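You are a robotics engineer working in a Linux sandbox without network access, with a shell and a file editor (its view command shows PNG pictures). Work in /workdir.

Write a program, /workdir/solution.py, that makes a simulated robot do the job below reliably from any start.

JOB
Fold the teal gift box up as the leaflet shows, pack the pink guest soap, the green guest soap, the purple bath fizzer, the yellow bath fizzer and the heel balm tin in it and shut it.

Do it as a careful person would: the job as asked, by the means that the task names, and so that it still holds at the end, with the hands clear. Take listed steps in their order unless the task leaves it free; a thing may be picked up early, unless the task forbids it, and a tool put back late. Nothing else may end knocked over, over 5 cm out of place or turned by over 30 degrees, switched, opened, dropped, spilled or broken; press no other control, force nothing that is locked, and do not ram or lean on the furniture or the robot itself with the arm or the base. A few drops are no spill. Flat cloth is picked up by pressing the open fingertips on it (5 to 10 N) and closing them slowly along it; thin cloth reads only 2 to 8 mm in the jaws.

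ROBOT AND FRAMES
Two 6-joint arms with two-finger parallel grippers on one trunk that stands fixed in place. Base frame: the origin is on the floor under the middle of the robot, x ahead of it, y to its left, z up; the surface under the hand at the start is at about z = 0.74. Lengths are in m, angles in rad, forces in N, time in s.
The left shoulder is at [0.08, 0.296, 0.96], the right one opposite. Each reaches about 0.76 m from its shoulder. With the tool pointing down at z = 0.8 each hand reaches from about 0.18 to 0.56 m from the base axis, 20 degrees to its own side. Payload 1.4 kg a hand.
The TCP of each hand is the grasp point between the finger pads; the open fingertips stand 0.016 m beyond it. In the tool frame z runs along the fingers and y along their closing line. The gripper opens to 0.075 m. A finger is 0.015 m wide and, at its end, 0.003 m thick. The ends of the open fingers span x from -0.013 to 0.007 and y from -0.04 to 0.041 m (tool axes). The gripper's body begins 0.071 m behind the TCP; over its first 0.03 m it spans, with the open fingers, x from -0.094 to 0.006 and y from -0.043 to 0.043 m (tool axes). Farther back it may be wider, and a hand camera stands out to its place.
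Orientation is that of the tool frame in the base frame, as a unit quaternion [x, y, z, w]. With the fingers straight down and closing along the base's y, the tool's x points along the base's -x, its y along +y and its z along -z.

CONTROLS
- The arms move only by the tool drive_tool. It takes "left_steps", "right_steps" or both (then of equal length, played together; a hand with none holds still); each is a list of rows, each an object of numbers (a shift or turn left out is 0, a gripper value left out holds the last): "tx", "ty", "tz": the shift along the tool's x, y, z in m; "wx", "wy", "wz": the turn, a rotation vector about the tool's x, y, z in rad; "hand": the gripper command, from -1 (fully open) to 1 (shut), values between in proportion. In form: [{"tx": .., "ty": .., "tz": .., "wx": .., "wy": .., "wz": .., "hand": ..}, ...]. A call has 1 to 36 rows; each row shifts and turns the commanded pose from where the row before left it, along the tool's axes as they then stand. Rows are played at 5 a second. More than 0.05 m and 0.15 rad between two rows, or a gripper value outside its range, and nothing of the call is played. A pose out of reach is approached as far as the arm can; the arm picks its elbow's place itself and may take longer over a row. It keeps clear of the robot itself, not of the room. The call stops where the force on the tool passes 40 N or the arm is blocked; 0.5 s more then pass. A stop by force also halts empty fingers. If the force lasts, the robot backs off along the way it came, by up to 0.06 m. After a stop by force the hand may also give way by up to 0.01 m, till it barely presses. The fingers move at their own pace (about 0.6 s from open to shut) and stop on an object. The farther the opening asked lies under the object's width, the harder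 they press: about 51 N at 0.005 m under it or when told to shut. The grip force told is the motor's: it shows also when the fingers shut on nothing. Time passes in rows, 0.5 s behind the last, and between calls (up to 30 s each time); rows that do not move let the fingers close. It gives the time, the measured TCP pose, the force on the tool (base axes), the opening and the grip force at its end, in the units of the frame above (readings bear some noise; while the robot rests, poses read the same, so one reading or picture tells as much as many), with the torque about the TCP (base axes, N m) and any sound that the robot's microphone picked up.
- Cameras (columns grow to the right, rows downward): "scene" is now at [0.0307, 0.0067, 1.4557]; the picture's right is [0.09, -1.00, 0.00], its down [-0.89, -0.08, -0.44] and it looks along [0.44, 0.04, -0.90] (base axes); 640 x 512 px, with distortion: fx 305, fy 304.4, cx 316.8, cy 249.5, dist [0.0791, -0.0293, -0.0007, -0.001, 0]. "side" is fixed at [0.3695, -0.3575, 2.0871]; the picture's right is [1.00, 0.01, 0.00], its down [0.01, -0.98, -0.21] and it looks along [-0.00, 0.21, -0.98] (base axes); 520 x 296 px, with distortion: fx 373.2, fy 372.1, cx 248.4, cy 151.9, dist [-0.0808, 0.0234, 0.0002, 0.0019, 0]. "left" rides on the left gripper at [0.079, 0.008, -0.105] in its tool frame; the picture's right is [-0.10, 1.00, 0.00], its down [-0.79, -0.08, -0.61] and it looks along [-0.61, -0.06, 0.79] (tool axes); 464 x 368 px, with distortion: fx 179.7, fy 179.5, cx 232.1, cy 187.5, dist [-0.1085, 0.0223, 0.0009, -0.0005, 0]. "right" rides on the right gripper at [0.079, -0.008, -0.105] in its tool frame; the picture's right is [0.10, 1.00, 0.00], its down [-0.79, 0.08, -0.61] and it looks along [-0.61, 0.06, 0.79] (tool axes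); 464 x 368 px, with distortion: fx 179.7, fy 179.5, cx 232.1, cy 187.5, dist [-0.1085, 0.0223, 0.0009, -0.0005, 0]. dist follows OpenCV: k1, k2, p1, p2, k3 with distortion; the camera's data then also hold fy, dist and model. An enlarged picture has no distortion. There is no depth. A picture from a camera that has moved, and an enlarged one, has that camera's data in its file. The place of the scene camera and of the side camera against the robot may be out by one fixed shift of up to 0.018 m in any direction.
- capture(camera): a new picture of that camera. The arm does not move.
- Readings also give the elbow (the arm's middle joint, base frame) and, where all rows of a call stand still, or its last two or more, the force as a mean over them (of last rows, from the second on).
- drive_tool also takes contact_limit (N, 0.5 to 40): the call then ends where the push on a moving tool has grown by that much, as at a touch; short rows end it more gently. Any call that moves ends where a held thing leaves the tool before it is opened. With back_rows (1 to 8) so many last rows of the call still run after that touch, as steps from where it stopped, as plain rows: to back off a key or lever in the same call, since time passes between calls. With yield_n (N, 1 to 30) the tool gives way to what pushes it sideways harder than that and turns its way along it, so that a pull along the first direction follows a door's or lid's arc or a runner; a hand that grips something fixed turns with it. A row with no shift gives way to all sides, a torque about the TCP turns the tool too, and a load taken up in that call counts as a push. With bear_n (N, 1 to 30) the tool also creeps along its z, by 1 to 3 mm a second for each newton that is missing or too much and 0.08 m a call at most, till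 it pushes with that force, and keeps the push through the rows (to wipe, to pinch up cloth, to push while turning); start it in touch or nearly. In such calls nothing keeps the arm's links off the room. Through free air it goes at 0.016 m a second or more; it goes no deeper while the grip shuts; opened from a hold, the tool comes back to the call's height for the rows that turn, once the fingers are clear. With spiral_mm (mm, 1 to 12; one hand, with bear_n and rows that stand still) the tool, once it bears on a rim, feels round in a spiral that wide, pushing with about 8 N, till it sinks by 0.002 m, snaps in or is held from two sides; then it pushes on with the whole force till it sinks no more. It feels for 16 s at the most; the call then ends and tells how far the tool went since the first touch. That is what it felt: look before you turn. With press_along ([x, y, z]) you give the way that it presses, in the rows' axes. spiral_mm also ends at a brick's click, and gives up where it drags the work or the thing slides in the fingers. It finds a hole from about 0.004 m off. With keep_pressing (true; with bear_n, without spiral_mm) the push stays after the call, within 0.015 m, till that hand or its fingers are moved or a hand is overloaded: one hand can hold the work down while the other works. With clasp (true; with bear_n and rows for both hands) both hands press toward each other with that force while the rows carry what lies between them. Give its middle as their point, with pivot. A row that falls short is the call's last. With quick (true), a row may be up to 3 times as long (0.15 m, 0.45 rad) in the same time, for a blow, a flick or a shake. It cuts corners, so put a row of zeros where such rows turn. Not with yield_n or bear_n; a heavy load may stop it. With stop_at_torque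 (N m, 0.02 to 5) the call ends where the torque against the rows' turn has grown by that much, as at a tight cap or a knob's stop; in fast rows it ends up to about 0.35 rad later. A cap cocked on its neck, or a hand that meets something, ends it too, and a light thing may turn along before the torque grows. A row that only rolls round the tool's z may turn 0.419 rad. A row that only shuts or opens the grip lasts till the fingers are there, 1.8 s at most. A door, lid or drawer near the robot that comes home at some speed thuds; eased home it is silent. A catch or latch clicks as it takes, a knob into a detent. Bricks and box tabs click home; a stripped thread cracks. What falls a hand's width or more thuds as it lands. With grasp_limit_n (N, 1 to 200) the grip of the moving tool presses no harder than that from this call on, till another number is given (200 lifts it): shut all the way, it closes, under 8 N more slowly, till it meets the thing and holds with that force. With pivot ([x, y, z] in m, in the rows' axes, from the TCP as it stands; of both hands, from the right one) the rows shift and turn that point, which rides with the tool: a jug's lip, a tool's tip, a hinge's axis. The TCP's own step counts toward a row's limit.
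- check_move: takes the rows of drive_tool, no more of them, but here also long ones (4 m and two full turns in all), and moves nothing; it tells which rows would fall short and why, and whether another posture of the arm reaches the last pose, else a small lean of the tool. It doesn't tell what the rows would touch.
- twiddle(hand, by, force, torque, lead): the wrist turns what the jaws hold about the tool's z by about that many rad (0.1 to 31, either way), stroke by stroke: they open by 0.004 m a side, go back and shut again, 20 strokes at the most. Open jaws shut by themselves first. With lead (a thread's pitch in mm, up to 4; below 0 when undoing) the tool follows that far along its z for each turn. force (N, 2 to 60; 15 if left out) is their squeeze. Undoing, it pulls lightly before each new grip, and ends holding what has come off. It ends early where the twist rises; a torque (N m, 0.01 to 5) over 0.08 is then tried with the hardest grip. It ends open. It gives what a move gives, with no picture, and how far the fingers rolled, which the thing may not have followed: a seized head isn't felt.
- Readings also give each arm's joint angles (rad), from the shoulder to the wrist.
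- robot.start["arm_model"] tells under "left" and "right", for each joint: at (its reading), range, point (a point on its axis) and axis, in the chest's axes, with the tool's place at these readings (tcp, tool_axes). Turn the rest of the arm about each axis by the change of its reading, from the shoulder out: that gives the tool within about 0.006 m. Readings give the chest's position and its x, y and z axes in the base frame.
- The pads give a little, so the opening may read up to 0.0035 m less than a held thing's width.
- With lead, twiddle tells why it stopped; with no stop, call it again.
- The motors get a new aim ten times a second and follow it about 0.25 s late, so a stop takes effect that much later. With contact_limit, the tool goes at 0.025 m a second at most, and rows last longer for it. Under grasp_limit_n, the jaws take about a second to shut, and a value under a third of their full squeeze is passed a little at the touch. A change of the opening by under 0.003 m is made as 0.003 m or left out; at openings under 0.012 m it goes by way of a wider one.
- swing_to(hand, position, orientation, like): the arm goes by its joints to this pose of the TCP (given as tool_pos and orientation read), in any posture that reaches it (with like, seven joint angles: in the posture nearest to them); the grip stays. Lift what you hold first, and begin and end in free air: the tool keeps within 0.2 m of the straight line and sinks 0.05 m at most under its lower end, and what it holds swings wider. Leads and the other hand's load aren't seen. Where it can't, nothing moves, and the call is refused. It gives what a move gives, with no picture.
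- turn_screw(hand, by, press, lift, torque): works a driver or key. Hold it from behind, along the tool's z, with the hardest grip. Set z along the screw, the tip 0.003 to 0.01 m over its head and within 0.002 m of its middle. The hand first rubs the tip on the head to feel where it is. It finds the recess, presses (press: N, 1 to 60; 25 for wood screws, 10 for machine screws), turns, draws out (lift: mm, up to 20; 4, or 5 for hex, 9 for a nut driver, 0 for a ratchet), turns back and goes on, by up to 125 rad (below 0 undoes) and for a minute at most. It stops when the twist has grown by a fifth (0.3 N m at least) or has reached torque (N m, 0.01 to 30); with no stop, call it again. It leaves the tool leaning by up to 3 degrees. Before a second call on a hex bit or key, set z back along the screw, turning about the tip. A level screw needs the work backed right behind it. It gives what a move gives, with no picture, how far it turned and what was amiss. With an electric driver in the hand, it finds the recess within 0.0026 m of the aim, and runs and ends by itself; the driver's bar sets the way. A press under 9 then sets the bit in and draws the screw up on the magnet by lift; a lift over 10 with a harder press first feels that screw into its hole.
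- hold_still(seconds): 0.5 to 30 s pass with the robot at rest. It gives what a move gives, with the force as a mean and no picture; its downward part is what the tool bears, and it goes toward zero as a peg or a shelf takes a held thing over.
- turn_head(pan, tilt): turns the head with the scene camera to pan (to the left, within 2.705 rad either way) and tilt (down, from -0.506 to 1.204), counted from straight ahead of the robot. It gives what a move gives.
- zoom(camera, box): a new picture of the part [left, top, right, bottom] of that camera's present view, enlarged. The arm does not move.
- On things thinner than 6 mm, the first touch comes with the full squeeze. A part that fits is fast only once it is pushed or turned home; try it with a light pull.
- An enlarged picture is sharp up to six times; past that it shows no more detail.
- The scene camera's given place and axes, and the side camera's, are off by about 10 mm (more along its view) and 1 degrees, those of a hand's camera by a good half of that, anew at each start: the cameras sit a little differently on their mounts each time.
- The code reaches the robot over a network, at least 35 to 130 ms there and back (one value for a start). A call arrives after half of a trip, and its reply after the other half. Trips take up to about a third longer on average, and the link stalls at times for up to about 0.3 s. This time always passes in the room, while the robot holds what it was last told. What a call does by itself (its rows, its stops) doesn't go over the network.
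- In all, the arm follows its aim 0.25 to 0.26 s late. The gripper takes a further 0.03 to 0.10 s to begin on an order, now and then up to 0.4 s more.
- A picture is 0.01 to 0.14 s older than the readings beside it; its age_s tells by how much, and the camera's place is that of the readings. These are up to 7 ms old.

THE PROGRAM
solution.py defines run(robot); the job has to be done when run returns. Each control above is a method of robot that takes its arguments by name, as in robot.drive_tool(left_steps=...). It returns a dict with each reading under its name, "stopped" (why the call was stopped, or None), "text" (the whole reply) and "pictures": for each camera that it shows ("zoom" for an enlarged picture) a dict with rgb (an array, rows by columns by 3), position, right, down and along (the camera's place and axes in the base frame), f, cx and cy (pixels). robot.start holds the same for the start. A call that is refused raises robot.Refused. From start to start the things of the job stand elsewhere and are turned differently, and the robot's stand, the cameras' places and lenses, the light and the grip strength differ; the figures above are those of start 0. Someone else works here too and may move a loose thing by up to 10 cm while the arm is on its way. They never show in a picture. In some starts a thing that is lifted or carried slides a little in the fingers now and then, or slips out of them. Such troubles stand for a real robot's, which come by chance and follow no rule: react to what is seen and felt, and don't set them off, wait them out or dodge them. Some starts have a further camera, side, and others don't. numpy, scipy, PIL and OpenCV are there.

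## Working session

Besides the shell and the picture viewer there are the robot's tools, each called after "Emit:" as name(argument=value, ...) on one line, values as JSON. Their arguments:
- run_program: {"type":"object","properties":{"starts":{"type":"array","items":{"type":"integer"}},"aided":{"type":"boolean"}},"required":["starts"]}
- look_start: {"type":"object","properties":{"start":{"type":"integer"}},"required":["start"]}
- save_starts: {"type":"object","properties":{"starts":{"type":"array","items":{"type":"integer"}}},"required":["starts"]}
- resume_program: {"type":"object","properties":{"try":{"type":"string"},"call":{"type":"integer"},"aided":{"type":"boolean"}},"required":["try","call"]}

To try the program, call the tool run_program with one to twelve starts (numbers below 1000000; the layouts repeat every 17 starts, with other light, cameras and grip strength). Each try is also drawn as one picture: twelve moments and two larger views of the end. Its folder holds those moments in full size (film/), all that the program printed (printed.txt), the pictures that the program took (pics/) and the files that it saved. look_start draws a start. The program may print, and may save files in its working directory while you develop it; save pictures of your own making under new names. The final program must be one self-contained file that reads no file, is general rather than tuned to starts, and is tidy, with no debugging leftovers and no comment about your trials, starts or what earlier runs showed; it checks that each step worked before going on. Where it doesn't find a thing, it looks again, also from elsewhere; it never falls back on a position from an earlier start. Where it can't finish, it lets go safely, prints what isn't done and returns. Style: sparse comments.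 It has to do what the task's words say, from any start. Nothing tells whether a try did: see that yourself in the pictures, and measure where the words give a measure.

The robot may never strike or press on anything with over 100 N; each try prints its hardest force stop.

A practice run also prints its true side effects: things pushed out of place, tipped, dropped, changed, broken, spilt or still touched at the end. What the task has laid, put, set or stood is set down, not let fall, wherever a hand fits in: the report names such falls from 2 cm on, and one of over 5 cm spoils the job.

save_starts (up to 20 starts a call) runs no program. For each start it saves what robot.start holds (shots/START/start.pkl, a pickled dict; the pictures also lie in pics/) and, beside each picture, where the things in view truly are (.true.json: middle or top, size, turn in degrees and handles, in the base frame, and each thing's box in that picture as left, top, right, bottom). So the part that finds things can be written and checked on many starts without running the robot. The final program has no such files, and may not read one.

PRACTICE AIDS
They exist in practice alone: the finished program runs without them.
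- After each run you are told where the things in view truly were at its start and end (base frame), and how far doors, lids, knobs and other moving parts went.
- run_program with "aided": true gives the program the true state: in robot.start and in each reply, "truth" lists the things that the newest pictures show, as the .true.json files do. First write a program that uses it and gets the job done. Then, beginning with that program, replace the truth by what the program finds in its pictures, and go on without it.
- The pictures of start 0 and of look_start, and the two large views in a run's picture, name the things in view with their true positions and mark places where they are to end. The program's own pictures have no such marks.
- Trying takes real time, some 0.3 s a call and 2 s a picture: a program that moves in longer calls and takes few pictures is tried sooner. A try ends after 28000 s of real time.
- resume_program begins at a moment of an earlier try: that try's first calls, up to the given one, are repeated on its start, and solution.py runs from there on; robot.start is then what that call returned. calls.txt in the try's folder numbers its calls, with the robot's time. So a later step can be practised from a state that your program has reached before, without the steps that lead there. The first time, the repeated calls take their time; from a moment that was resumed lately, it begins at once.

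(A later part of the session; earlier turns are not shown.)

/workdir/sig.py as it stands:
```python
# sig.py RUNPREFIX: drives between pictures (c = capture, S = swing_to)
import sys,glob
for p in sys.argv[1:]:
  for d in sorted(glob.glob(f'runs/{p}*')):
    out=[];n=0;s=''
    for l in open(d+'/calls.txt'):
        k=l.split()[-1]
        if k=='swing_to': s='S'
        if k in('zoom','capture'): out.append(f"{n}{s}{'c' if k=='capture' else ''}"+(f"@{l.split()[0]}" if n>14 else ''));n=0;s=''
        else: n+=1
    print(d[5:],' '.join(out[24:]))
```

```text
truly, parts that move: teal gift box right side turns from 90 (shut) to 0 (open) degrees: 0 at the start, 0 to 141.2 on the way, 89.7 at the end; teal gift box right front ear turns from 90 (shut) to 0 (open) degrees: -0 at the start, -10.2 to 149.5 on the way, 89.6 at the end; teal gift box front wall turns from 90 (shut) to 0 (open) degrees: -0 at the start, -0.1 to 90.9 on the way, 89.4 at the end; teal gift box wall top turns from 90 (shut) to 0 (open) degrees: -0 at the start, -0.4 to 97.2 on the way, 90.9 at the end; teal gift box right back ear turns from 90 (shut) to 0 (open) degrees: 0 at the start, -10.5 to 149.9 on the way, 89.5 at the end; teal gift box inner wall turns from 90 (shut) to 0 (open) degrees: -0 at the start, -0 to 108.3 on the way, 88.3 at the end; teal gift box back wall turns from 90 (shut) to 0 (open) degrees: -0 at the start, -1 to 90.5 on the way, 87.7 at the end; teal gift box left side turns from 90 (shut) to 0 (open) degrees: 0 at the start, 0 to 145 on the way, 90.4 at the end
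The box is folded, packed and shut.

start 1104: the program ran to its end; ended at 1103 s after 559 calls; force stops 0; side effects: none; picture: runs/134_start1104/film.png
truly, at the start (base frame, m): teal gift box middle [0.395, -0.282, 0.741], turned 162.0 degrees; pink guest soap middle [0.309, 0.175, 0.753], turned -89.0 degrees; teal gift box inside top [0.395, -0.284, 0.743], turned 162.0 degrees; green guest soap middle [0.388, 0.089, 0.753], turned -89.0 degrees; purple bath fizzer middle [0.306, 0.093, 0.753], turned -92.0 degrees; yellow bath fizzer middle [0.391, 0.171, 0.753], turned -92.0 degrees; heel balm tin middle [0.469, 0.128, 0.753], turned -92.0 degrees; soap tray middle [0.387, 0.131, 0.745], turned -92.0 degrees; teal gift box right front ear middle [0.316, -0.144, 0.741], turned to -0.0 degrees (shut 90.0, open 0.0); teal gift box right side middle [0.284, -0.246, 0.741], turned to 0.0 degrees (shut 90.0, open 0.0); teal gift box front wall middle [0.428, -0.18, 0.741], turned to -0.0 degrees (shut 90.0, open 0.0); teal gift box wall top middle [0.437, -0.152, 0.741], turned to -0.0 degrees (shut 90.0, open 0.0); teal gift box inner wall middle [0.445, -0.125, 0.741], turned to -0.0 degrees (shut 90.0, open 0.0); teal gift box right back ear middle [0.252, -0.348, 0.741], turned to 0.0 degrees (shut 90.0, open 0.0); teal gift box back wall middle [0.363, -0.384, 0.741], turned to -0.0 degrees (shut 90.0, open 0.0); teal gift box left front ear middle [0.539, -0.215, 0.741], turned to -0.0 degrees (shut 90.0, open 0.0)
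truly, at the end (base frame, m): teal gift box middle [0.402, -0.093, 0.741], turned -180.0 degrees; pink guest soap middle [0.364, -0.067, 0.752], turned -89.0 degrees; green guest soap middle [0.435, -0.065, 0.752], turned -90.0 degrees; purple bath fizzer middle [0.401, -0.129, 0.752], turned -92.0 degrees; yellow bath fizzer middle [0.35, -0.12, 0.752], turned -92.0 degrees; heel balm tin middle [0.448, -0.117, 0.752], turned -91.0 degrees; soap tray middle [0.388, 0.131, 0.745], turned -92.0 degrees; yellow t-shirt middle [0.659, 0.35, 0.782], its own corners (two of the hem, then the upper outer ends) [[0.659, 0.423, 0.745], [0.673, 0.35, 0.745], [0.566, 0.296, 0.745], [0.744, 0.399, 0.745]], the middle of its top edge [0.65, 0.27, 0.751], 19% lying open; small washing basket middle [0.66, 0.35, 0.782], turned -180.0 degrees; teal gift box right back ear middle [0.339, -0.172, 0.767], turned to 89.5 degrees (shut 90.0, open 0.0); teal gift box right front ear middle [0.339, -0.015, 0.767], turned to 89.6 degrees (shut 90.0, open 0.0); teal gift box wall top middle [0.401, -0.014, 0.792], turned to 91.6 degrees (shut 90.0, open 0.0); teal gift box front wall middle [0.401, -0.011, 0.767], turned to 89.4 degrees (shut 90.0, open 0.0); teal gift box back wall middle [0.402, -0.175, 0.767], turned to 87.7 degrees (shut 90.0, open 0.0); teal gift box inner wall middle [0.401, -0.018, 0.767], turned to 87.6 degrees (shut 90.0, open 0.0); teal gift box lid flap middle [0.401, -0.023, 0.765], turned to 85.0 degrees (shut 90.0, open 0.0)
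truly, parts that move: teal gift box right front ear turns from 90 (shut) to 0 (open) degrees: -0 at the start, -6.5 to 150.2 on the way, 89.6 at the end; teal gift box right side turns from 90 (shut) to 0 (open) degrees: 0 at the start, 0 to 139 on the way, 89.6 at the end; teal gift box front wall turns from 90 (shut) to 0 (open) degrees: -0 at the start, -0.1 to 90.9 on the way, 89.4 at the end; teal gift box wall top turns from 90 (shut) to 0 (open) degrees: -0 at the start, -0.4 to 98.5 on the way, 91.6 at the end; teal gift box inner wall turns from 90 (shut) to 0 (open) degrees: -0 at the start, -0 to 109.5 on the way, 87.6 at the end; teal gift box right back ear turns from 90 (shut) to 0 (open) degrees: 0 at the start, -6.6 to 148.6 on the way, 89.5 at the end; teal gift box back wall turns from 90 (shut) to 0 (open) degrees: -0 at the start, -0.2 to 90.5 on the way, 87.7 at the end; teal gift box left front ear turns from 90 (shut) to 0 (open) degrees: -0 at the start, -17.9 to 149.1 on the way, 89.6 at the end
The box is folded, packed and shut.

start 1105: the program ran to its end; ended at 1054 s after 519 calls; force stops 0; side effects: none; picture: runs/134_start1105/film.png
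truly, at the start (base frame, m): teal gift box middle [0.372, -0.137, 0.741], turned 171.0 degrees; pink guest soap middle [0.31, 0.22, 0.753], turned -87.0 degrees; teal gift box inside top [0.372, -0.139, 0.743], turned 171.0 degrees; green guest soap middle [0.392, 0.138, 0.753], turned -87.0 degrees; purple bath fizzer middle [0.31, 0.138, 0.753], turned -90.0 degrees; yellow bath fizzer middle [0.392, 0.22, 0.753], turned -90.0 degrees; heel balm tin middle [0.472, 0.18, 0.753], turned -90.0 degrees; soap tray middle [0.39, 0.18, 0.745], turned -90.0 degrees; teal gift box right side middle [0.256, -0.118, 0.741], turned to 0.0 degrees (shut 90.0, open 0.0); teal gift box right front ear middle [0.273, -0.012, 0.741], turned to -0.0 degrees (shut 90.0, open 0.0); teal gift box right back ear middle [0.239, -0.224, 0.741], turned to 0.0 degrees (shut 90.0, open 0.0); teal gift box front wall middle [0.389, -0.031, 0.741], turned to -0.0 degrees (shut 90.0, open 0.0); teal gift box inner wall middle [0.398, 0.026, 0.741], turned to -0.0 degrees (shut 90.0, open 0.0); teal gift box wall top middle [0.393, -0.002, 0.741], turned to -0.0 degrees (shut 90.0, open 0.0); teal gift box back wall middle [0.355, -0.243, 0.741], turned to -0.0 degrees (shut 90.0, open 0.0); teal gift box left side middle [0.488, -0.155, 0.741], turned to 0.0 degrees (shut 90.0, open 0.0)
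truly, at the end (base frame, m): teal gift box middle [0.397, -0.091, 0.741], turned -180.0 degrees; pink guest soap middle [0.361, -0.064, 0.752], turned -89.0 degrees; teal gift box inside top [0.397, -0.092, 0.743], turned -180.0 degrees; green guest soap middle [0.431, -0.063, 0.752], turned -90.0 degrees; purple bath fizzer middle [0.398, -0.127, 0.752], turned -88.0 degrees; yellow bath fizzer middle [0.348, -0.119, 0.752], turned -88.0 degrees; heel balm tin middle [0.446, -0.117, 0.752], turned -89.0 degrees; soap tray middle [0.39, 0.18, 0.745], turned -90.0 degrees; teal gift box wall top middle [0.397, -0.012, 0.792], turned to 91.1 degrees (shut 90.0, open 0.0); teal gift box right front ear middle [0.334, -0.013, 0.767], turned to 89.6 degrees (shut 90.0, open 0.0); teal gift box front wall middle [0.397, -0.009, 0.767], turned to 89.4 degrees (shut 90.0, open 0.0); yellow t-shirt middle [0.659, 0.4, 0.782], its own corners (two of the hem, then the upper outer ends) [[0.659, 0.473, 0.745], [0.673, 0.4, 0.745], [0.566, 0.346, 0.745], [0.744, 0.449, 0.745]], the middle of its top edge [0.65, 0.32, 0.751], 19% lying open; teal gift box inner wall middle [0.397, -0.016, 0.767], turned to 88.1 degrees (shut 90.0, open 0.0); teal gift box lid flap middle [0.397, -0.021, 0.765], turned to 85.2 degrees (shut 90.0, open 0.0); small washing basket middle [0.66, 0.4, 0.782], turned -180.0 degrees; teal gift box left front ear middle [0.459, -0.012, 0.767], turned to 89.6 degrees (shut 90.0, open 0.0)
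truly, parts that move: teal gift box right side turns from 90 (shut) to 0 (open) degrees: 0 at the start, 0 to 142.8 on the way, 89.6 at the end; teal gift box right front ear turns from 90 (shut) to 0 (open) degrees: -0 at the start, -13.9 to 150.3 on the way, 89.6 at the end; teal gift box right back ear turns from 90 (shut) to 0 (open) degrees: 0 at the start, -14.1 to 149.1 on the way, 89.5 at the end; teal gift box front wall turns from 90 (shut) to 0 (open) degrees: -0 at the start, -0.1 to 90.7 on the way, 89.4 at the end; teal gift box inner wall turns from 90 (shut) to 0 (open) degrees: -0 at the start, -0 to 107.4 on the way, 88.1 at the end; teal gift box wall top turns from 90 (shut) to 0 (open) degrees: -0 at the start, -0.2 to 95.7 on the way, 91.1 at the end; teal gift box back wall turns from 90 (shut) to 0 (open) degrees: -0 at the start, -0.8 to 90.5 on the way, 87.7 at the end; teal gift box left side turns from 90 (shut) to 0 (open) degrees: 0 at the start, 0 to 144.3 on the way, 89.6 at the end
The box is folded, packed and shut.

start 1106: the program ran to its end; ended at 1126 s after 560 calls; force stops 2, the hardest at 44 N; side effects: none; picture: runs/134_start1106/film.png
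truly, at the start (base frame, m): teal gift box middle [0.427, -0.32, 0.741], turned 178.0 degrees; pink guest soap middle [0.6, -0.019, 0.753], turned 95.0 degrees; teal gift box inside top [0.427, -0.322, 0.743], turned 178.0 degrees; green guest soap middle [0.516, 0.061, 0.753], turned 95.0 degrees; purple bath fizzer middle [0.598, 0.063, 0.753], turned 92.0 degrees; yellow bath fizzer middle [0.518, -0.021, 0.753], turned 92.0 degrees; heel balm tin middle [0.437, 0.017, 0.753], turned 92.0 degrees; teal gift box right front ear middle [0.315, -0.208, 0.741], turned to -0.0 degrees (shut 90.0, open 0.0); teal gift box right side middle [0.31, -0.315, 0.741], turned to 0.0 degrees (shut 90.0, open 0.0); teal gift box front wall middle [0.432, -0.213, 0.741], turned to -0.0 degrees (shut 90.0, open 0.0); teal gift box wall top middle [0.433, -0.184, 0.741], turned to -0.0 degrees (shut 90.0, open 0.0); teal gift box inner wall middle [0.434, -0.156, 0.741], turned to -0.0 degrees (shut 90.0, open 0.0); teal gift box right back ear middle [0.306, -0.422, 0.741], turned to 0.0 degrees (shut 90.0, open 0.0); teal gift box back wall middle [0.423, -0.427, 0.741], turned to -0.0 degrees (shut 90.0, open 0.0); teal gift box left front ear middle [0.548, -0.218, 0.741], turned to -0.0 degrees (shut 90.0, open 0.0); teal gift box left side middle [0.544, -0.325, 0.741], turned to 0.0 degrees (shut 90.0, open 0.0)
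truly, at the end (base frame, m): teal gift box middle [0.399, -0.178, 0.741], turned -178.0 degrees; pink guest soap middle [0.358, -0.15, 0.752], turned 91.0 degrees; teal gift box inside top [0.399, -0.18, 0.743], turned -178.0 degrees; green guest soap middle [0.435, -0.148, 0.752], turned 92.0 degrees; purple bath fizzer middle [0.398, -0.216, 0.752], turned 90.0 degrees; yellow bath fizzer middle [0.348, -0.207, 0.752], turned 89.0 degrees; heel balm tin middle [0.451, -0.203, 0.752], turned 93.0 degrees; teal gift box right back ear middle [0.339, -0.259, 0.767], turned to 89.5 degrees (shut 90.0, open 0.0); teal gift box back wall middle [0.403, -0.261, 0.767], turned to 87.7 degrees (shut 90.0, open 0.0); teal gift box left back ear middle [0.465, -0.254, 0.767], turned to 89.5 degrees (shut 90.0, open 0.0); teal gift box right lid wing middle [0.314, -0.186, 0.769], turned to 94.5 degrees (shut 90.0, open 0.0); teal gift box lid middle [0.4, -0.185, 0.789], turned to 94.8 degrees (shut 90.0, open 0.0); teal gift box right side middle [0.308, -0.182, 0.767], turned to 89.7 degrees (shut 90.0, open 0.0); soap tray middle [0.514, 0.02, 0.745], turned 91.0 degrees
truly, parts that move: teal gift box right front ear turns from 90 (shut) to 0 (open) degrees: -0 at the start, -14.4 to 150.8 on the way, 89.6 at the end; teal gift box right side turns from 90 (shut) to 0 (open) degrees: 0 at the start, 0 to 143.1 on the way, 89.7 at the end; teal gift box front wall turns from 90 (shut) to 0 (open) degrees: -0 at the start, -0.1 to 90.6 on the way, 89.4 at the end; teal gift box wall top turns from 90 (shut) to 0 (open) degrees: -0 at the start, -0.3 to 97.2 on the way, 89.9 at the end; teal gift box inner wall turns from 90 (shut) to 0 (open) degrees: -0 at the start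, -0 to 110.1 on the way, 89.3 at the end; teal gift box right back ear turns from 90 (shut) to 0 (open) degrees: 0 at the start, -14.6 to 148.6 on the way, 89.5 at the end; teal gift box back wall turns from 90 (shut) to 0 (open) degrees: -0 at the start, -0.3 to 90.5 on the way, 87.7 at the end; teal gift box left front ear turns from 90 (shut) to 0 (open) degrees: -0 at the start, -26.4 to 149 on the way, 89.6 at the end
The box is folded, packed and shut.

start 1107: the program ran to its end; ended at 1153 s after 580 calls; force stops 1, the hardest at 40 N; side effects: none; picture: runs/134_start1107/film.png
truly, at the start (base frame, m): teal gift box middle [0.42, -0.166, 0.741], turned 170.0 degrees; pink guest soap middle [0.31, 0.17, 0.753], turned -87.0 degrees; teal gift box inside top [0.42, -0.167, 0.743], turned 170.0 degrees; green guest soap middle [0.392, 0.088, 0.753], turned -87.0 degrees; purple bath fizzer middle [0.31, 0.088, 0.753], turned -90.0 degrees; yellow bath fizzer middle [0.392, 0.17, 0.753], turned -90.0 degrees; heel balm tin middle [0.472, 0.13, 0.753], turned -90.0 degrees; soap tray middle [0.39, 0.13, 0.745], turned -90.0 degrees; teal gift box right front ear middle [0.325, -0.039, 0.741], turned to -0.0 degrees (shut 90.0, open 0.0); teal gift box right side middle [0.305, -0.144, 0.741], turned to 0.0 degrees (shut 90.0, open 0.0); teal gift box front wall middle [0.44, -0.06, 0.741], turned to -0.0 degrees (shut 90.0, open 0.0); teal gift box wall top middle [0.445, -0.032, 0.741], turned to -0.0 degrees (shut 90.0, open 0.0); teal gift box inner wall middle [0.45, -0.004, 0.741], turned to -0.0 degrees (shut 90.0, open 0.0); teal gift box right back ear middle [0.286, -0.249, 0.741], turned to 0.0 degrees (shut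 90.0, open 0.0); teal gift box back wall middle [0.401, -0.271, 0.741], turned to -0.0 degrees (shut 90.0, open 0.0); teal gift box left front ear middle [0.555, -0.081, 0.741], turned to -0.0 degrees (shut 90.0, open 0.0)
truly, at the end (base frame, m): teal gift box middle [0.396, -0.093, 0.741], turned -179.0 degrees; pink guest soap middle [0.359, -0.067, 0.752], turned -89.0 degrees; teal gift box inside top [0.396, -0.095, 0.743], turned -179.0 degrees; green guest soap middle [0.429, -0.065, 0.752], turned -89.0 degrees; purple bath fizzer middle [0.396, -0.129, 0.752], turned -89.0 degrees; yellow bath fizzer middle [0.344, -0.119, 0.752], turned -89.0 degrees; heel balm tin middle [0.443, -0.116, 0.752], turned -89.0 degrees; soap tray middle [0.39, 0.13, 0.745], turned -90.0 degrees; yellow t-shirt middle [0.659, 0.35, 0.782], its own corners (two of the hem, then the upper outer ends) [[0.659, 0.423, 0.745], [0.673, 0.35, 0.745], [0.566, 0.296, 0.745], [0.744, 0.399, 0.745]], the middle of its top edge [0.65, 0.27, 0.751], 19% lying open; teal gift box wall top middle [0.395, -0.014, 0.792], turned to 90.7 degrees (shut 90.0, open 0.0); teal gift box right front ear middle [0.332, -0.016, 0.767], turned to 89.6 degrees (shut 90.0, open 0.0); small washing basket middle [0.66, 0.35, 0.782], turned -180.0 degrees; teal gift box front wall middle [0.395, -0.011, 0.767], turned to 89.4 degrees (shut 90.0, open 0.0); teal gift box inner wall middle [0.395, -0.018, 0.767], turned to 88.5 degrees (shut 90.0, open 0.0); teal gift box lid flap middle [0.395, -0.023, 0.765], turned to 85.0 degrees (shut 90.0, open 0.0); teal gift box left front ear middle [0.457, -0.014, 0.767], turned to 89.6 degrees (shut 90.0, open 0.0)
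truly, parts that move: teal gift box right front ear turns from 90 (shut) to 0 (open) degrees: -0 at the start, -6.7 to 149.7 on the way, 89.6 at the end; teal gift box right side turns from 90 (shut) to 0 (open) degrees: 0 at the start, 0 to 139.4 on the way, 89.7 at the end; teal gift box front wall turns from 90 (shut) to 0 (open) degrees: -0 at the start, -0.1 to 90.4 on the way, 89.4 at the end; teal gift box wall top turns from 90 (shut) to 0 (open) degrees: -0 at the start, -0.4 to 97 on the way, 90.7 at the end; teal gift box inner wall turns from 90 (shut) to 0 (open) degrees: -0 at the start, -0 to 108.7 on the way, 88.5 at the end; teal gift box right back ear turns from 90 (shut) to 0 (open) degrees: 0 at the start, -6.9 to 149.2 on the way, 89.5 at the end; teal gift box back wall turns from 90 (shut) to 0 (open) degrees: -0 at the start, -1.5 to 90.5 on the way, 87.7 at the end; teal gift box left front ear turns from 90 (shut) to 0 (open) degrees: -0 at the start, -17.7 to 145.7 on the way, 89.6 at the end
The box is folded, packed and shut.

start 1108: the program ran to its end; ended at 1051 s after 529 calls; force stops 0; side effects: none; picture: runs/134_start1108/film.png
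truly, at the start (base frame, m): teal gift box middle [0.299, -0.21, 0.741], turned 177.0 degrees; pink guest soap middle [0.466, 0.098, 0.753], turned 99.0 degrees; teal gift box inside top [0.299, -0.212, 0.743], turned 177.0 degrees; green guest soap middle [0.376, 0.17, 0.753], turned 99.0 degrees; purple bath fizzer middle [0.458, 0.179, 0.753], turned 96.0 degrees; yellow bath fizzer middle [0.385, 0.089, 0.753], turned 96.0 degrees; heel balm tin middle [0.301, 0.12, 0.753], turned 96.0 degrees; soap tray middle [0.383, 0.129, 0.745], turned 96.0 degrees; teal gift box front wall middle [0.306, -0.103, 0.741], turned to -0.0 degrees (shut 90.0, open 0.0); teal gift box wall top middle [0.307, -0.074, 0.741], turned to -0.0 degrees (shut 90.0, open 0.0); teal gift box inner wall middle [0.309, -0.046, 0.741], turned to -0.0 degrees (shut 90.0, open 0.0); teal gift box left front ear middle [0.422, -0.11, 0.741], turned to -0.0 degrees (shut 90.0, open 0.0); teal gift box right front ear middle [0.189, -0.096, 0.741], turned to -0.0 degrees (shut 90.0, open 0.0); teal gift box left side middle [0.416, -0.217, 0.741], turned to 0.0 degrees (shut 90.0, open 0.0); teal gift box right side middle [0.182, -0.203, 0.741], turned to 0.0 degrees (shut 90.0, open 0.0); teal gift box back wall middle [0.293, -0.317, 0.741], turned to -0.0 degrees (shut 90.0, open 0.0)
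truly, at the end (base frame, m): teal gift box middle [0.398, -0.086, 0.741], turned -179.0 degrees; pink guest soap middle [0.362, -0.058, 0.752], turned 90.0 degrees; teal gift box inside top [0.398, -0.088, 0.743], turned -179.0 degrees; green guest soap middle [0.433, -0.058, 0.752], turned 91.0 degrees; purple bath fizzer middle [0.399, -0.121, 0.752], turned 95.0 degrees; yellow bath fizzer middle [0.348, -0.111, 0.752], turned 97.0 degrees; heel balm tin middle [0.449, -0.112, 0.752], turned 112.0 degrees; soap tray middle [0.383, 0.129, 0.745], turned 96.0 degrees; yellow t-shirt middle [0.609, 0.35, 0.782], its own corners (two of the hem, then the upper outer ends) [[0.609, 0.423, 0.745], [0.623, 0.35, 0.745], [0.516, 0.296, 0.745], [0.694, 0.399, 0.745]], the middle of its top edge [0.6, 0.27, 0.751], 19% lying open; small washing basket middle [0.61, 0.35, 0.782], turned -180.0 degrees; teal gift box wall top middle [0.398, -0.008, 0.792], turned to 92.8 degrees (shut 90.0, open 0.0); teal gift box front wall middle [0.397, -0.005, 0.767], turned to 89.5 degrees (shut 90.0, open 0.0); teal gift box inner wall middle [0.398, -0.012, 0.767], turned to 86.4 degrees (shut 90.0, open 0.0); teal gift box lid flap middle [0.398, -0.016, 0.765], turned to 85.0 degrees (shut 90.0, open 0.0); teal gift box left front ear middle [0.459, -0.007, 0.767], turned to 89.6 degrees (shut 90.0, open 0.0)
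truly, parts that move: teal gift box front wall turns from 90 (shut) to 0 (open) degrees: -0 at the start, -0.1 to 91 on the way, 89.5 at the end; teal gift box wall top turns from 90 (shut) to 0 (open) degrees: -0 at the start, -0.4 to 99.5 on the way, 92.8 at the end; teal gift box inner wall turns from 90 (shut) to 0 (open) degrees: -0 at the start, -0 to 107.6 on the way, 86.4 at the end; teal gift box left front ear turns from 90 (shut) to 0 (open) degrees: -0 at the start, -16.7 to 149.5 on the way, 89.6 at the end; teal gift box right front ear turns from 90 (shut) to 0 (open) degrees: -0 at the start, -16.3 to 150.4 on the way, 89.6 at the end; teal gift box left side turns from 90 (shut) to 0 (open) degrees: 0 at the start, 0 to 144 on the way, 90.7 at the end; teal gift box right side turns from 90 (shut) to 0 (open) degrees: 0 at the start, 0 to 143.8 on the way, 89.7 at the end; teal gift box back wall turns from 90 (shut) to 0 (open) degrees: -0 at the start, -0.7 to 90.5 on the way, 87.7 at the end
The box is folded, packed and shut.

start 1109: the program ran to its end; ended at 1064 s after 531 calls; force stops 0; side effects: none; picture: runs/134_start1109/film.png
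truly, at the start (base frame, m): teal gift box middle [0.413, -0.161, 0.741], turned 170.0 degrees; pink guest soap middle [0.31, 0.17, 0.753], turned -87.0 degrees; teal gift box inside top [0.412, -0.163, 0.743], turned 170.0 degrees; green guest soap middle [0.392, 0.088, 0.753], turned -87.0 degrees; purple bath fizzer middle [0.31, 0.088, 0.753], turned -90.0 degrees; yellow bath fizzer middle [0.392, 0.17, 0.753], turned -90.0 degrees; heel balm tin middle [0.472, 0.13, 0.753], turned -90.0 degrees; teal gift box right side middle [0.297, -0.142, 0.741], turned to 0.0 degrees (shut 90.0, open 0.0); teal gift box right front ear middle [0.315, -0.036, 0.741], turned to -0.0 degrees (shut 90.0, open 0.0); teal gift box right back ear middle [0.279, -0.247, 0.741], turned to 0.0 degrees (shut 90.0, open 0.0); teal gift box front wall middle [0.431, -0.056, 0.741], turned to -0.0 degrees (shut 90.0, open 0.0); soap tray middle [0.39, 0.13, 0.745], turned -90.0 degrees; teal gift box back wall middle [0.395, -0.267, 0.741], turned to -0.0 degrees (shut 90.0, open 0.0); teal gift box wall top middle [0.436, -0.027, 0.741], turned to -0.0 degrees (shut 90.0, open 0.0); teal gift box inner wall middle [0.44, 0.001, 0.741], turned to -0.0 degrees (shut 90.0, open 0.0); teal gift box right lid wing middle [0.272, -0.353, 0.741], turned to 0.0 degrees (shut 90.0, open 0.0)
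truly, at the end (base frame, m): teal gift box middle [0.396, -0.084, 0.741], turned -179.0 degrees; pink guest soap middle [0.359, -0.056, 0.752], turned -89.0 degrees; teal gift box inside top [0.396, -0.086, 0.743], turned -179.0 degrees; green guest soap middle [0.429, -0.055, 0.752], turned -89.0 degrees; purple bath fizzer middle [0.397, -0.119, 0.752], turned -88.0 degrees; yellow bath fizzer middle [0.347, -0.112, 0.752], turned -87.0 degrees; heel balm tin middle [0.445, -0.107, 0.752], turned -88.0 degrees; soap tray middle [0.39, 0.13, 0.745], turned -90.0 degrees; yellow t-shirt middle [0.659, 0.349, 0.782], its own corners (two of the hem, then the upper outer ends) [[0.659, 0.423, 0.745], [0.673, 0.35, 0.745], [0.566, 0.296, 0.745], [0.744, 0.399, 0.745]], the middle of its top edge [0.65, 0.27, 0.751], 19% lying open; small washing basket middle [0.66, 0.35, 0.782], turned 180.0 degrees; teal gift box right back ear middle [0.334, -0.164, 0.767], turned to 89.5 degrees (shut 90.0, open 0.0); teal gift box back wall middle [0.397, -0.167, 0.767], turned to 87.7 degrees (shut 90.0, open 0.0); teal gift box wall top middle [0.394, -0.006, 0.792], turned to 92.3 degrees (shut 90.0, open 0.0); teal gift box right front ear middle [0.332, -0.007, 0.767], turned to 89.6 degrees (shut 90.0, open 0.0); teal gift box left back ear middle [0.46, -0.162, 0.767], turned to 89.5 degrees (shut 90.0, open 0.0); teal gift box front wall middle [0.394, -0.003, 0.767], turned to 89.4 degrees (shut 90.0, open 0.0)
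truly, parts that move: teal gift box right side turns from 90 (shut) to 0 (open) degrees: 0 at the start, 0 to 143.3 on the way, 89.7 at the end; teal gift box right front ear turns from 90 (shut) to 0 (open) degrees: -0 at the start, -14.6 to 149.8 on the way, 89.6 at the end; teal gift box right back ear turns from 90 (shut) to 0 (open) degrees: 0 at the start, -14.9 to 149.5 on the way, 89.5 at the end; teal gift box front wall turns from 90 (shut) to 0 (open) degrees: -0 at the start, -0.1 to 90.9 on the way, 89.4 at the end; teal gift box back wall turns from 90 (shut) to 0 (open) degrees: -0 at the start, -0.9 to 90.5 on the way, 87.7 at the end; teal gift box wall top turns from 90 (shut) to 0 (open) degrees: -0 at the start, -0.6 to 97.2 on the way, 92.3 at the end; teal gift box inner wall turns from 90 (shut) to 0 (open) degrees: -0 at the start, -0 to 105.7 on the way, 86.9 at the end; teal gift box right lid wing turns from 90 (shut) to 0 (open) degrees: 0 at the start, 0 to 172 on the way, 101.6 at the end
The box is folded, packed and shut.

start 1110: the program ran to its end; ended at 1218 s after 596 calls; force stops 0; side effects: none; picture: runs/134_start1110/film.png
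truly, at the start (base frame, m): teal gift box middle [0.441, -0.243, 0.741], turned 174.0 degrees; pink guest soap middle [0.451, 0.084, 0.753], turned -82.0 degrees; teal gift box inside top [0.441, -0.245, 0.743], turned 174.0 degrees; green guest soap middle [0.54, 0.009, 0.753], turned -82.0 degrees; purple bath fizzer middle [0.458, 0.002, 0.753], turned -85.0 degrees; yellow bath fizzer middle [0.532, 0.091, 0.753], turned -85.0 degrees; heel balm tin middle [0.616, 0.059, 0.753], turned -85.0 degrees; teal gift box right side middle [0.325, -0.231, 0.741], turned to 0.0 degrees (shut 90.0, open 0.0); teal gift box right front ear middle [0.336, -0.124, 0.741], turned to -0.0 degrees (shut 90.0, open 0.0); teal gift box right back ear middle [0.314, -0.337, 0.741], turned to 0.0 degrees (shut 90.0, open 0.0); teal gift box front wall middle [0.453, -0.136, 0.741], turned to -0.0 degrees (shut 90.0, open 0.0); teal gift box wall top middle [0.455, -0.108, 0.741], turned to -0.0 degrees (shut 90.0, open 0.0); teal gift box back wall middle [0.43, -0.35, 0.741], turned to -0.0 degrees (shut 90.0, open 0.0); teal gift box inner wall middle [0.458, -0.079, 0.741], turned to -0.0 degrees (shut 90.0, open 0.0); soap tray middle [0.534, 0.051, 0.745], turned -85.0 degrees; teal gift box left side middle [0.558, -0.255, 0.741], turned to 0.0 degrees (shut 90.0, open 0.0)
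truly, at the end (base frame, m): teal gift box middle [0.401, -0.145, 0.741], turned -178.0 degrees; pink guest soap middle [0.364, -0.117, 0.752], turned -87.0 degrees; teal gift box inside top [0.402, -0.147, 0.743], turned -178.0 degrees; green guest soap middle [0.436, -0.11, 0.752], turned -88.0 degrees; purple bath fizzer middle [0.401, -0.181, 0.752], turned -84.0 degrees; yellow bath fizzer middle [0.351, -0.173, 0.752], turned -84.0 degrees; heel balm tin middle [0.448, -0.168, 0.752], turned -84.0 degrees; teal gift box right back ear middle [0.342, -0.226, 0.767], turned to 89.5 degrees (shut 90.0, open 0.0); teal gift box back wall middle [0.405, -0.228, 0.767], turned to 87.7 degrees (shut 90.0, open 0.0); teal gift box left back ear middle [0.468, -0.221, 0.767], turned to 89.5 degrees (shut 90.0, open 0.0); soap tray middle [0.53, 0.057, 0.745], turned -85.0 degrees
truly, parts that move: teal gift box right side turns from 90 (shut) to 0 (open) degrees: 0 at the start, 0 to 144.6 on the way, 89.7 at the end; teal gift box right front ear turns from 90 (shut) to 0 (open) degrees: -0 at the start, -18.2 to 149 on the way, 89.6 at the end; teal gift box right back ear turns from 90 (shut) to 0 (open) degrees: 0 at the start, -18.4 to 148.1 on the way, 89.5 at the end; teal gift box front wall turns from 90 (shut) to 0 (open) degrees: -0 at the start, -0.1 to 90.4 on the way, 89.5 at the end; teal gift box wall top turns from 90 (shut) to 0 (open) degrees: -0 at the start, -0.5 to 96.1 on the way, 91.9 at the end; teal gift box back wall turns from 90 (shut) to 0 (open) degrees: -0 at the start, -0.2 to 90.5 on the way, 87.7 at the end; teal gift box inner wall turns from 90 (shut) to 0 (open) degrees: -0 at the start, -0 to 107.2 on the way, 87.3 at the end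; teal gift box left side turns from 90 (shut) to 0 (open) degrees: 0 at the start, 0 to 142.8 on the way, 89.8 at the end
The box is folded, packed and shut.

start 1111: the program ran to its end; ended at 1216 s after 592 calls; force stops 0; side effects: none; picture: runs/134_start1111/film.png
truly, at the start (base frame, m): teal gift box middle [0.485, -0.113, 0.741], turned -159.0 degrees; pink guest soap middle [0.41, 0.22, 0.753], turned -87.0 degrees; teal gift box inside top [0.486, -0.114, 0.743], turned -159.0 degrees; green guest soap middle [0.492, 0.138, 0.753], turned -87.0 degrees; purple bath fizzer middle [0.41, 0.138, 0.753], turned -90.0 degrees; yellow bath fizzer middle [0.492, 0.22, 0.753], turned -90.0 degrees; heel balm tin middle [0.572, 0.18, 0.753], turned -90.0 degrees; teal gift box right front ear middle [0.337, -0.055, 0.741], turned to -0.0 degrees (shut 90.0, open 0.0); teal gift box right side middle [0.376, -0.155, 0.741], turned to 0.0 degrees (shut 90.0, open 0.0); teal gift box inner wall middle [0.425, 0.04, 0.741], turned to -0.0 degrees (shut 90.0, open 0.0); teal gift box wall top middle [0.436, 0.014, 0.741], turned to -0.0 degrees (shut 90.0, open 0.0); teal gift box front wall middle [0.446, -0.013, 0.741], turned to -0.0 degrees (shut 90.0, open 0.0); soap tray middle [0.49, 0.18, 0.745], turned -90.0 degrees; teal gift box right back ear middle [0.415, -0.255, 0.741], turned to 0.0 degrees (shut 90.0, open 0.0); teal gift box left front ear middle [0.555, 0.03, 0.741], turned to -0.0 degrees (shut 90.0, open 0.0); teal gift box back wall middle [0.524, -0.213, 0.741], turned to -0.0 degrees (shut 90.0, open 0.0)
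truly, at the end (base frame, m): teal gift box middle [0.403, -0.08, 0.741], turned -179.0 degrees; pink guest soap middle [0.365, -0.052, 0.752], turned -88.0 degrees; teal gift box inside top [0.403, -0.082, 0.743], turned -179.0 degrees; green guest soap middle [0.437, -0.05, 0.752], turned -89.0 degrees; yellow bath fizzer middle [0.354, -0.107, 0.752], turned -88.0 degrees; heel balm tin middle [0.454, -0.104, 0.752], turned -60.0 degrees; soap tray middle [0.49, 0.181, 0.745], turned -90.0 degrees; teal gift box right front ear middle [0.339, -0.003, 0.767], turned to 89.6 degrees (shut 90.0, open 0.0); teal gift box wall top middle [0.402, -0.001, 0.792], turned to 92.3 degrees (shut 90.0, open 0.0); teal gift box front wall middle [0.401, 0.002, 0.767], turned to 89.5 degrees (shut 90.0, open 0.0); teal gift box inner wall middle [0.402, -0.005, 0.767], turned to 86.9 degrees (shut 90.0, open 0.0); teal gift box lid flap middle [0.402, -0.01, 0.765], turned to 85.0 degrees (shut 90.0, open 0.0); teal gift box left front ear middle [0.463, 0.0, 0.767], turned to 89.6 degrees (shut 90.0, open 0.0)
truly, parts that move: teal gift box right front ear turns from 90 (shut) to 0 (open) degrees: -0 at the start, -1.9 to 150.2 on the way, 89.6 at the end; teal gift box right side turns from 90 (shut) to 0 (open) degrees: 0 at the start, 0 to 135.9 on the way, 89.7 at the end; teal gift box inner wall turns from 90 (shut) to 0 (open) degrees: -0 at the start, -0 to 110.1 on the way, 86.9 at the end; teal gift box wall top turns from 90 (shut) to 0 (open) degrees: -0 at the start, -0.5 to 99.3 on the way, 92.3 at the end; teal gift box front wall turns from 90 (shut) to 0 (open) degrees: -0 at the start, -0.1 to 91.4 on the way, 89.5 at the end; teal gift box right back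 ear turns from 90 (shut) to 0 (open) degrees: 0 at the start, -1.9 to 149 on the way, 89.5 at the end; teal gift box left front ear turns from 90 (shut) to 0 (open) degrees: -0 at the start, -9.9 to 147.6 on the way, 89.6 at the end; teal gift box back wall turns from 90 (shut) to 0 (open) degrees: -0 at the start, -0.8 to 90.5 on the way, 87.7 at the end
The box is folded, packed and shut.

start 1112: the program ran to its end; ended at 1165 s after 598 calls; force stops 0; side effects: none; picture: runs/134_start1112/film.png
truly, at the start (base frame, m): teal gift box middle [0.474, -0.176, 0.741], turned -172.0 degrees; pink guest soap middle [0.41, 0.22, 0.753], turned -87.0 degrees; teal gift box inside top [0.474, -0.177, 0.743], turned -172.0 degrees; green guest soap middle [0.492, 0.138, 0.753], turned -87.0 degrees; purple bath fizzer middle [0.41, 0.138, 0.753], turned -90.0 degrees; yellow bath fizzer middle [0.492, 0.22, 0.753], turned -90.0 degrees; heel balm tin middle [0.572, 0.18, 0.753], turned -90.0 degrees; teal gift box right front ear middle [0.342, -0.087, 0.741], turned to -0.0 degrees (shut 90.0, open 0.0); teal gift box right side middle [0.358, -0.193, 0.741], turned to 0.0 degrees (shut 90.0, open 0.0); teal gift box front wall middle [0.458, -0.07, 0.741], turned to -0.0 degrees (shut 90.0, open 0.0); teal gift box wall top middle [0.454, -0.041, 0.741], turned to -0.0 degrees (shut 90.0, open 0.0); soap tray middle [0.49, 0.18, 0.745], turned -90.0 degrees; teal gift box inner wall middle [0.449, -0.013, 0.741], turned to -0.0 degrees (shut 90.0, open 0.0); teal gift box right back ear middle [0.374, -0.299, 0.741], turned to 0.0 degrees (shut 90.0, open 0.0); teal gift box back wall middle [0.489, -0.282, 0.741], turned to -0.0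 degrees (shut 90.0, open 0.0); teal gift box left front ear middle [0.574, -0.052, 0.741], turned to -0.0 degrees (shut 90.0, open 0.0)
truly, at the end (base frame, m): teal gift box middle [0.395, -0.09, 0.741], turned -179.0 degrees; pink guest soap middle [0.358, -0.063, 0.752], turned -88.0 degrees; teal gift box inside top [0.395, -0.092, 0.743], turned -179.0 degrees; green guest soap middle [0.43, -0.061, 0.752], turned -87.0 degrees; purple bath fizzer middle [0.396, -0.127, 0.752], turned -90.0 degrees; yellow bath fizzer middle [0.343, -0.116, 0.752], turned -89.0 degrees; heel balm tin middle [0.443, -0.113, 0.752], turned -90.0 degrees; soap tray middle [0.49, 0.18, 0.745], turned -90.0 degrees; teal gift box wall top middle [0.394, -0.011, 0.792], turned to 92.5 degrees (shut 90.0, open 0.0); teal gift box front wall middle [0.394, -0.008, 0.767], turned to 89.4 degrees (shut 90.0, open 0.0); teal gift box inner wall middle [0.394, -0.015, 0.767], turned to 86.7 degrees (shut 90.0, open 0.0); teal gift box lid flap middle [0.394, -0.02, 0.766], turned to 85.4 degrees (shut 90.0, open 0.0); teal gift box left front ear middle [0.456, -0.01, 0.767], turned to 89.6 degrees (shut 90.0, open 0.0); teal gift box right back ear middle [0.333, -0.169, 0.767], turned to 89.5 degrees (shut 90.0, open 0.0)
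truly, parts that move: teal gift box right front ear turns from 90 (shut) to 0 (open) degrees: -0 at the start, -6.7 to 150.1 on the way, 89.6 at the end; teal gift box right side turns from 90 (shut) to 0 (open) degrees: 0 at the start, 0 to 139.5 on the way, 89.7 at the end; teal gift box front wall turns from 90 (shut) to 0 (open) degrees: -0 at the start, -0.1 to 90.6 on the way, 89.4 at the end; teal gift box wall top turns from 90 (shut) to 0 (open) degrees: -0 at the start, -0.4 to 100.3 on the way, 92.5 at the end; teal gift box inner wall turns from 90 (shut) to 0 (open) degrees: -0 at the start, -0 to 107.1 on the way, 86.7 at the end; teal gift box right back ear turns from 90 (shut) to 0 (open) degrees: 0 at the start, -6.8 to 149 on the way, 89.5 at the end; teal gift box back wall turns from 90 (shut) to 0 (open) degrees: -0 at the start, -0.4 to 90.5 on the way, 87.7 at the end; teal gift box left front ear turns from 90 (shut) to 0 (open) degrees: -0 at the start, -21.2 to 149.7 on the way, 89.6 at the end
The box is folded, packed and shut.
```

```bash
cd /workdir && cmp solution.py sol_134.py && echo "solution = sol_134"; ls runs/134_start1111/film | head -20; ls runs/134_start1111/pics | tail -8; python - <<'E'
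from PIL import Image
im=Image.open('runs/134_start1111/film.png'); print(im.size)
E
python sig.py 134_ | cut -c1-900
```

```text
solution = sol_134
00_0s.png
01_35s.png
02_86s.png
03_124s.png
04_183s.png
05_288s.png
06_399s.png
07_623s.png
08_729s.png
09_856s.png
10_1056s.png
11_1216s.png
635_zoom.json
635_zoom.png
638_zoom.json
638_zoom.png
649_zoom.json
649_zoom.png
650_zoom.json
650_zoom.png
(1280, 1000)
134_start1101 0 0 0c 1 6 1 6 1 8 1 8 1 5 1 7 1 6 1 8 1 5 1 8 1 6 1 6 1 6 1 5 1 5 1 5 1 5 1 4 9 1 29@265 0 1 6 1 6 1 9 1 5 1 7 1 7 1 7 1 9 1 7 1 7 1 8 1 5 2 3 7 1 5 3 1 3c 10 0 3c 11 0 3c 9 0 3c 9 0 4c 11 0 1 4 8 15@527 2 9 0
134_start1102 0 0 0c 1 6 1 5 1 6 1 9 1 4 1 8 1 4 1 7 1 7 1 9 1 8 1 7 1 6 1 5 1 6 1 5 1 4 1 6 1 5 1 4 9 1 31@285 0 1 6 1 7 1 7 1 8 1 5 1 6 1 6 1 7 1 9 1 7 1 6 1 7 1 5 2 3 6 1 6 3 1 3c 10 0 4c 2 0 3c 7 0 3Sc 11 0 4c 8 0 3c 10 0 2c 10 0 1 4 9S 14 2 10 0
134_start1103 0 0 0c 1 6 1 6 1 8 1 5 1 7 1 8 1 10S 1 9 1 7 1 6 1 4 1 4 1 6 1 6 1 5 1 4 10S 1 30@253 0 1 7 1 1 7 1 9 1 5 1 7 1 7 1 8 1 7 1 7 1 8 1 5 1 4 2 4 6 1 6 3 1 3c 11 0 3c 9 0 3c 8 0 3c 8 0 3c 9 0 1 4 8 15@510 2 10 0
134_start1104 0 0 0c 1 7 1 6 1 1 9 1 5 1 6 1 7 1 7 1 9 1 9 1 5 1 7 1 6 1 4 1 4 1 6 1 4 1 3 1 5 10 1 31@270 0 1 7 1 1 6 1 7 1 4 1 7 1 7 1 6 1 9 1 14 1 6 1 6 1 7 1 4 2 4 6 1 6 3 1 4c 10 0 4c 10 0 3c 9 0 4c 9 0 2c 11 0 1 5 7 14 2 10 0
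134_start1105 0 0 0c 1 7 1 6 1 9 1 5 1 5 1 7 1 8 1 5 1 7 1 6 1 4 1 3 1 6 1 4 1 3 1 5 9 1 31@242 0 1 7 1 7 1 9 1 3 1 7 1 7 1 7 1 9 1 7 1 7 1 8 1 5 2 3 7 1 6 3 1 3c 11 0 4c 10 0 3c 9 0 4c 9 0 3c 10 0 1 5 8 15@506 2 8 0
134_start1106 0 0 0c 5 6 6 1 6 1 6 1 8 1 5 1 6 1 8 1 7S 1 9S 1 8 1 6 1 4 1 6 1 6 1 4 1 6 1 5 1 4 1 3 10S 1 30@285 0 1 6 1 7 1 8 1 3 1 6 1 6 1 5 1 7 1 6 1 6 1 7 1 4 2 3 6 1 5 3 1 3c 10 0 4c 11 0 3c 9 0 3c 9 0 3c 11 0 1 4 7 15@533 2 9 0 1 3 6
134_start1107 0 0 0c 1 7 1 7 1 6 1 4 1 9 1 9 1 4 1 6 1 7 1 8 1 7 1 6 1 5 1 6 1 4 1 6 1 4 1 5 1 3 9 1 17@260 1 6S 28S@298 0 1 6 1 7 1 1 9 1 4 1 6 1 7 1 6 1 8 1 14 1 6 1 6 1 7 1 4 2 3 6 1 5 3 1 3c 9 0 3c 10 0 2c 9 0 3c 10 0 4c 9 0 1 4 7 15@566 2 9 0
134_start1108 0 0 0c 1 7 1 6 1 1 8 1 4 1 5 1 7 1 9 1 5 1 7 1 5 1 6 1 5 1 6 1 6 1 5 1 3 9 1 29@246 0 1 6 1 6 1 8 1 15@294 1 5 1 5 1 6 1 6 1 8 1 7 1 7 1 8 1 4 2 3 7 1 4 3 1 3c 9 0 4c 9 0 4c 9 0 3c 10 0 3c 9 0 1 5 7 15@515 2 9 0
134_start1109 0 0 0c 1 6 1 6 1 9 1 5 1 7 1 7 1 9 1 7 1 5 1 6 1 5 1 5 1 6 1 5 1 3 10 1 30@240 0 1 7 1 7 1 9 1 5 1 6 1 5 1 7 1 9 1 13 1 7 1 7 1 8 1 4 2 3 7 1 6 3 1 4c 10 0 4c 10 0 4c 10 0 3c 9 0 3c 10 0 1 4 6 15@516 2 10 0
134_start1110 0 0 0c 6 1 7 1 6 1 5 1 9 1 5 1 7 1 7 1 6 1 9 1 7 1 6 1 5 1 5 1 5 1 6 1 4 1 4 9 1 30@264 0 1 5 1 7 1 1 9 1 4 1 6 1 7 1 7 1 9 1 14 1 6 1 6 1 8 1 4 2 3 7 1 5 3 1 4c 9 0 4c 10 0 4c 11 0 4c 7 0 4Sc 2 0 4c 11 0 4c 10 0 1 4 8S 15@568 2 10 0 1 4 5
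134_start1111 0 0 0c 1 6 1 7 1 6 1 7 1 7 1 5 1 8 1 8 1 4 1 7 1 7 1 8 1 9 1 7 1 6 1 6 1 5 1 6 1 5 1 4 1 4 9 1 31@299 0 1 7 1 7 1 6 1 9 1 4 1 7 1 7 1 7 1 8 1 7 1 7 1 8 1 4 2 4 7 1 6 3 1 3c 2 0 3c 9 0 3c 10 0 4c 9 0 3c 10 0 3c 10 0 1 4 8 15@577 2 10 0
134_start1112 0 0 0c 1 6 1 7 1 8 1 4 1 8 1 5 1 7 1 7 1 9 1 8 1 7 1 6 1 6 1 5 1 6 1 5 1 4 1 3 9 1 28@266 0 1 7 1 7 1 1 7 1 8 1 15@328 1 5 1 6 1 5 1 6 1 8 1 14 1 7 1 7 1 7 1 4 2 3 7 1 6 3 1 4c 11 0 4c 10 0 4c 11 0 4c 2 0 3c 10 0 4c 10 0 1 4 8 15@584 2 9 0
```

View /workdir/runs/134_start1111/film.png

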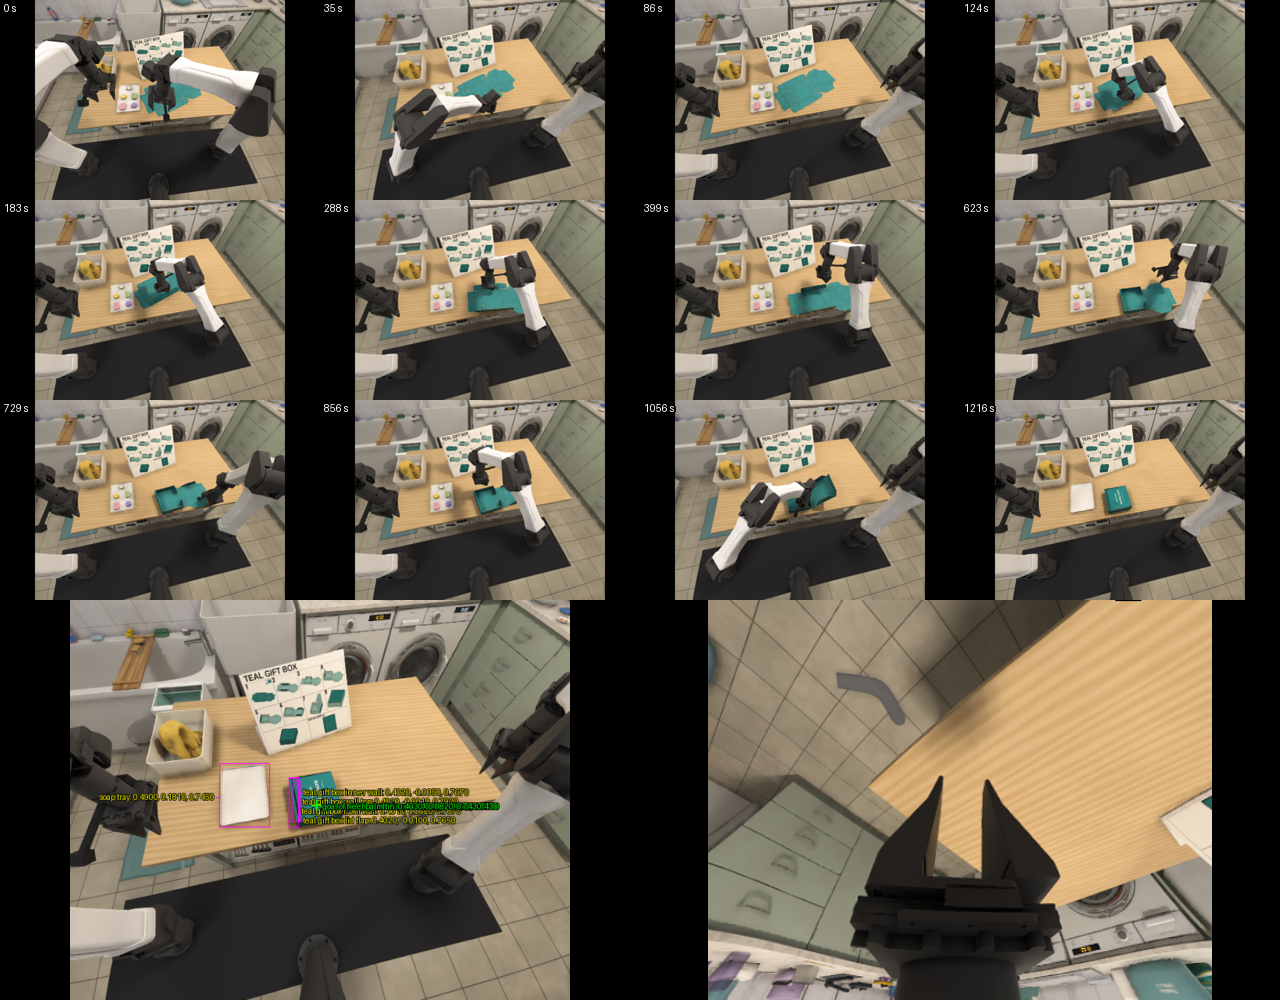

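```bash
cd /workdir && cat > /tmp/mont.py <<'E'
import sys,glob,os
from PIL import Image,ImageDraw
runs=sorted(glob.glob(f'runs/{sys.argv[1]}_*'))
W,H=320,256
sheet=Image.new('RGB',(W*6,H*((len(runs)+2)//3)))
for i,d in enumerate(runs):
    pics=sorted(glob.glob(d+'/pics/*.png'),key=lambda p:int(os.path.basename(p).split('_')[0]))
    last=max(k for k,p in enumerate(pics) if p.endswith('_left.png'))
    zs=[p for p in pics[last:] if p.endswith('_zoom.png')]
    for j,p in enumerate((zs[0],zs[-1])):
        im=Image.open(p).convert('RGB').resize((W,H),Image.LANCZOS)
        ImageDraw.Draw(im).text((4,4),d[5:]+' '+os.path.basename(p),fill=(255,0,0))
        sheet.paste(im,((i%3*2+j)*W,i//3*H))
sheet.save(f'/tmp/mont_{sys.argv[1]}.png')
E
python /tmp/mont.py 134
```

```text
(no output)
```

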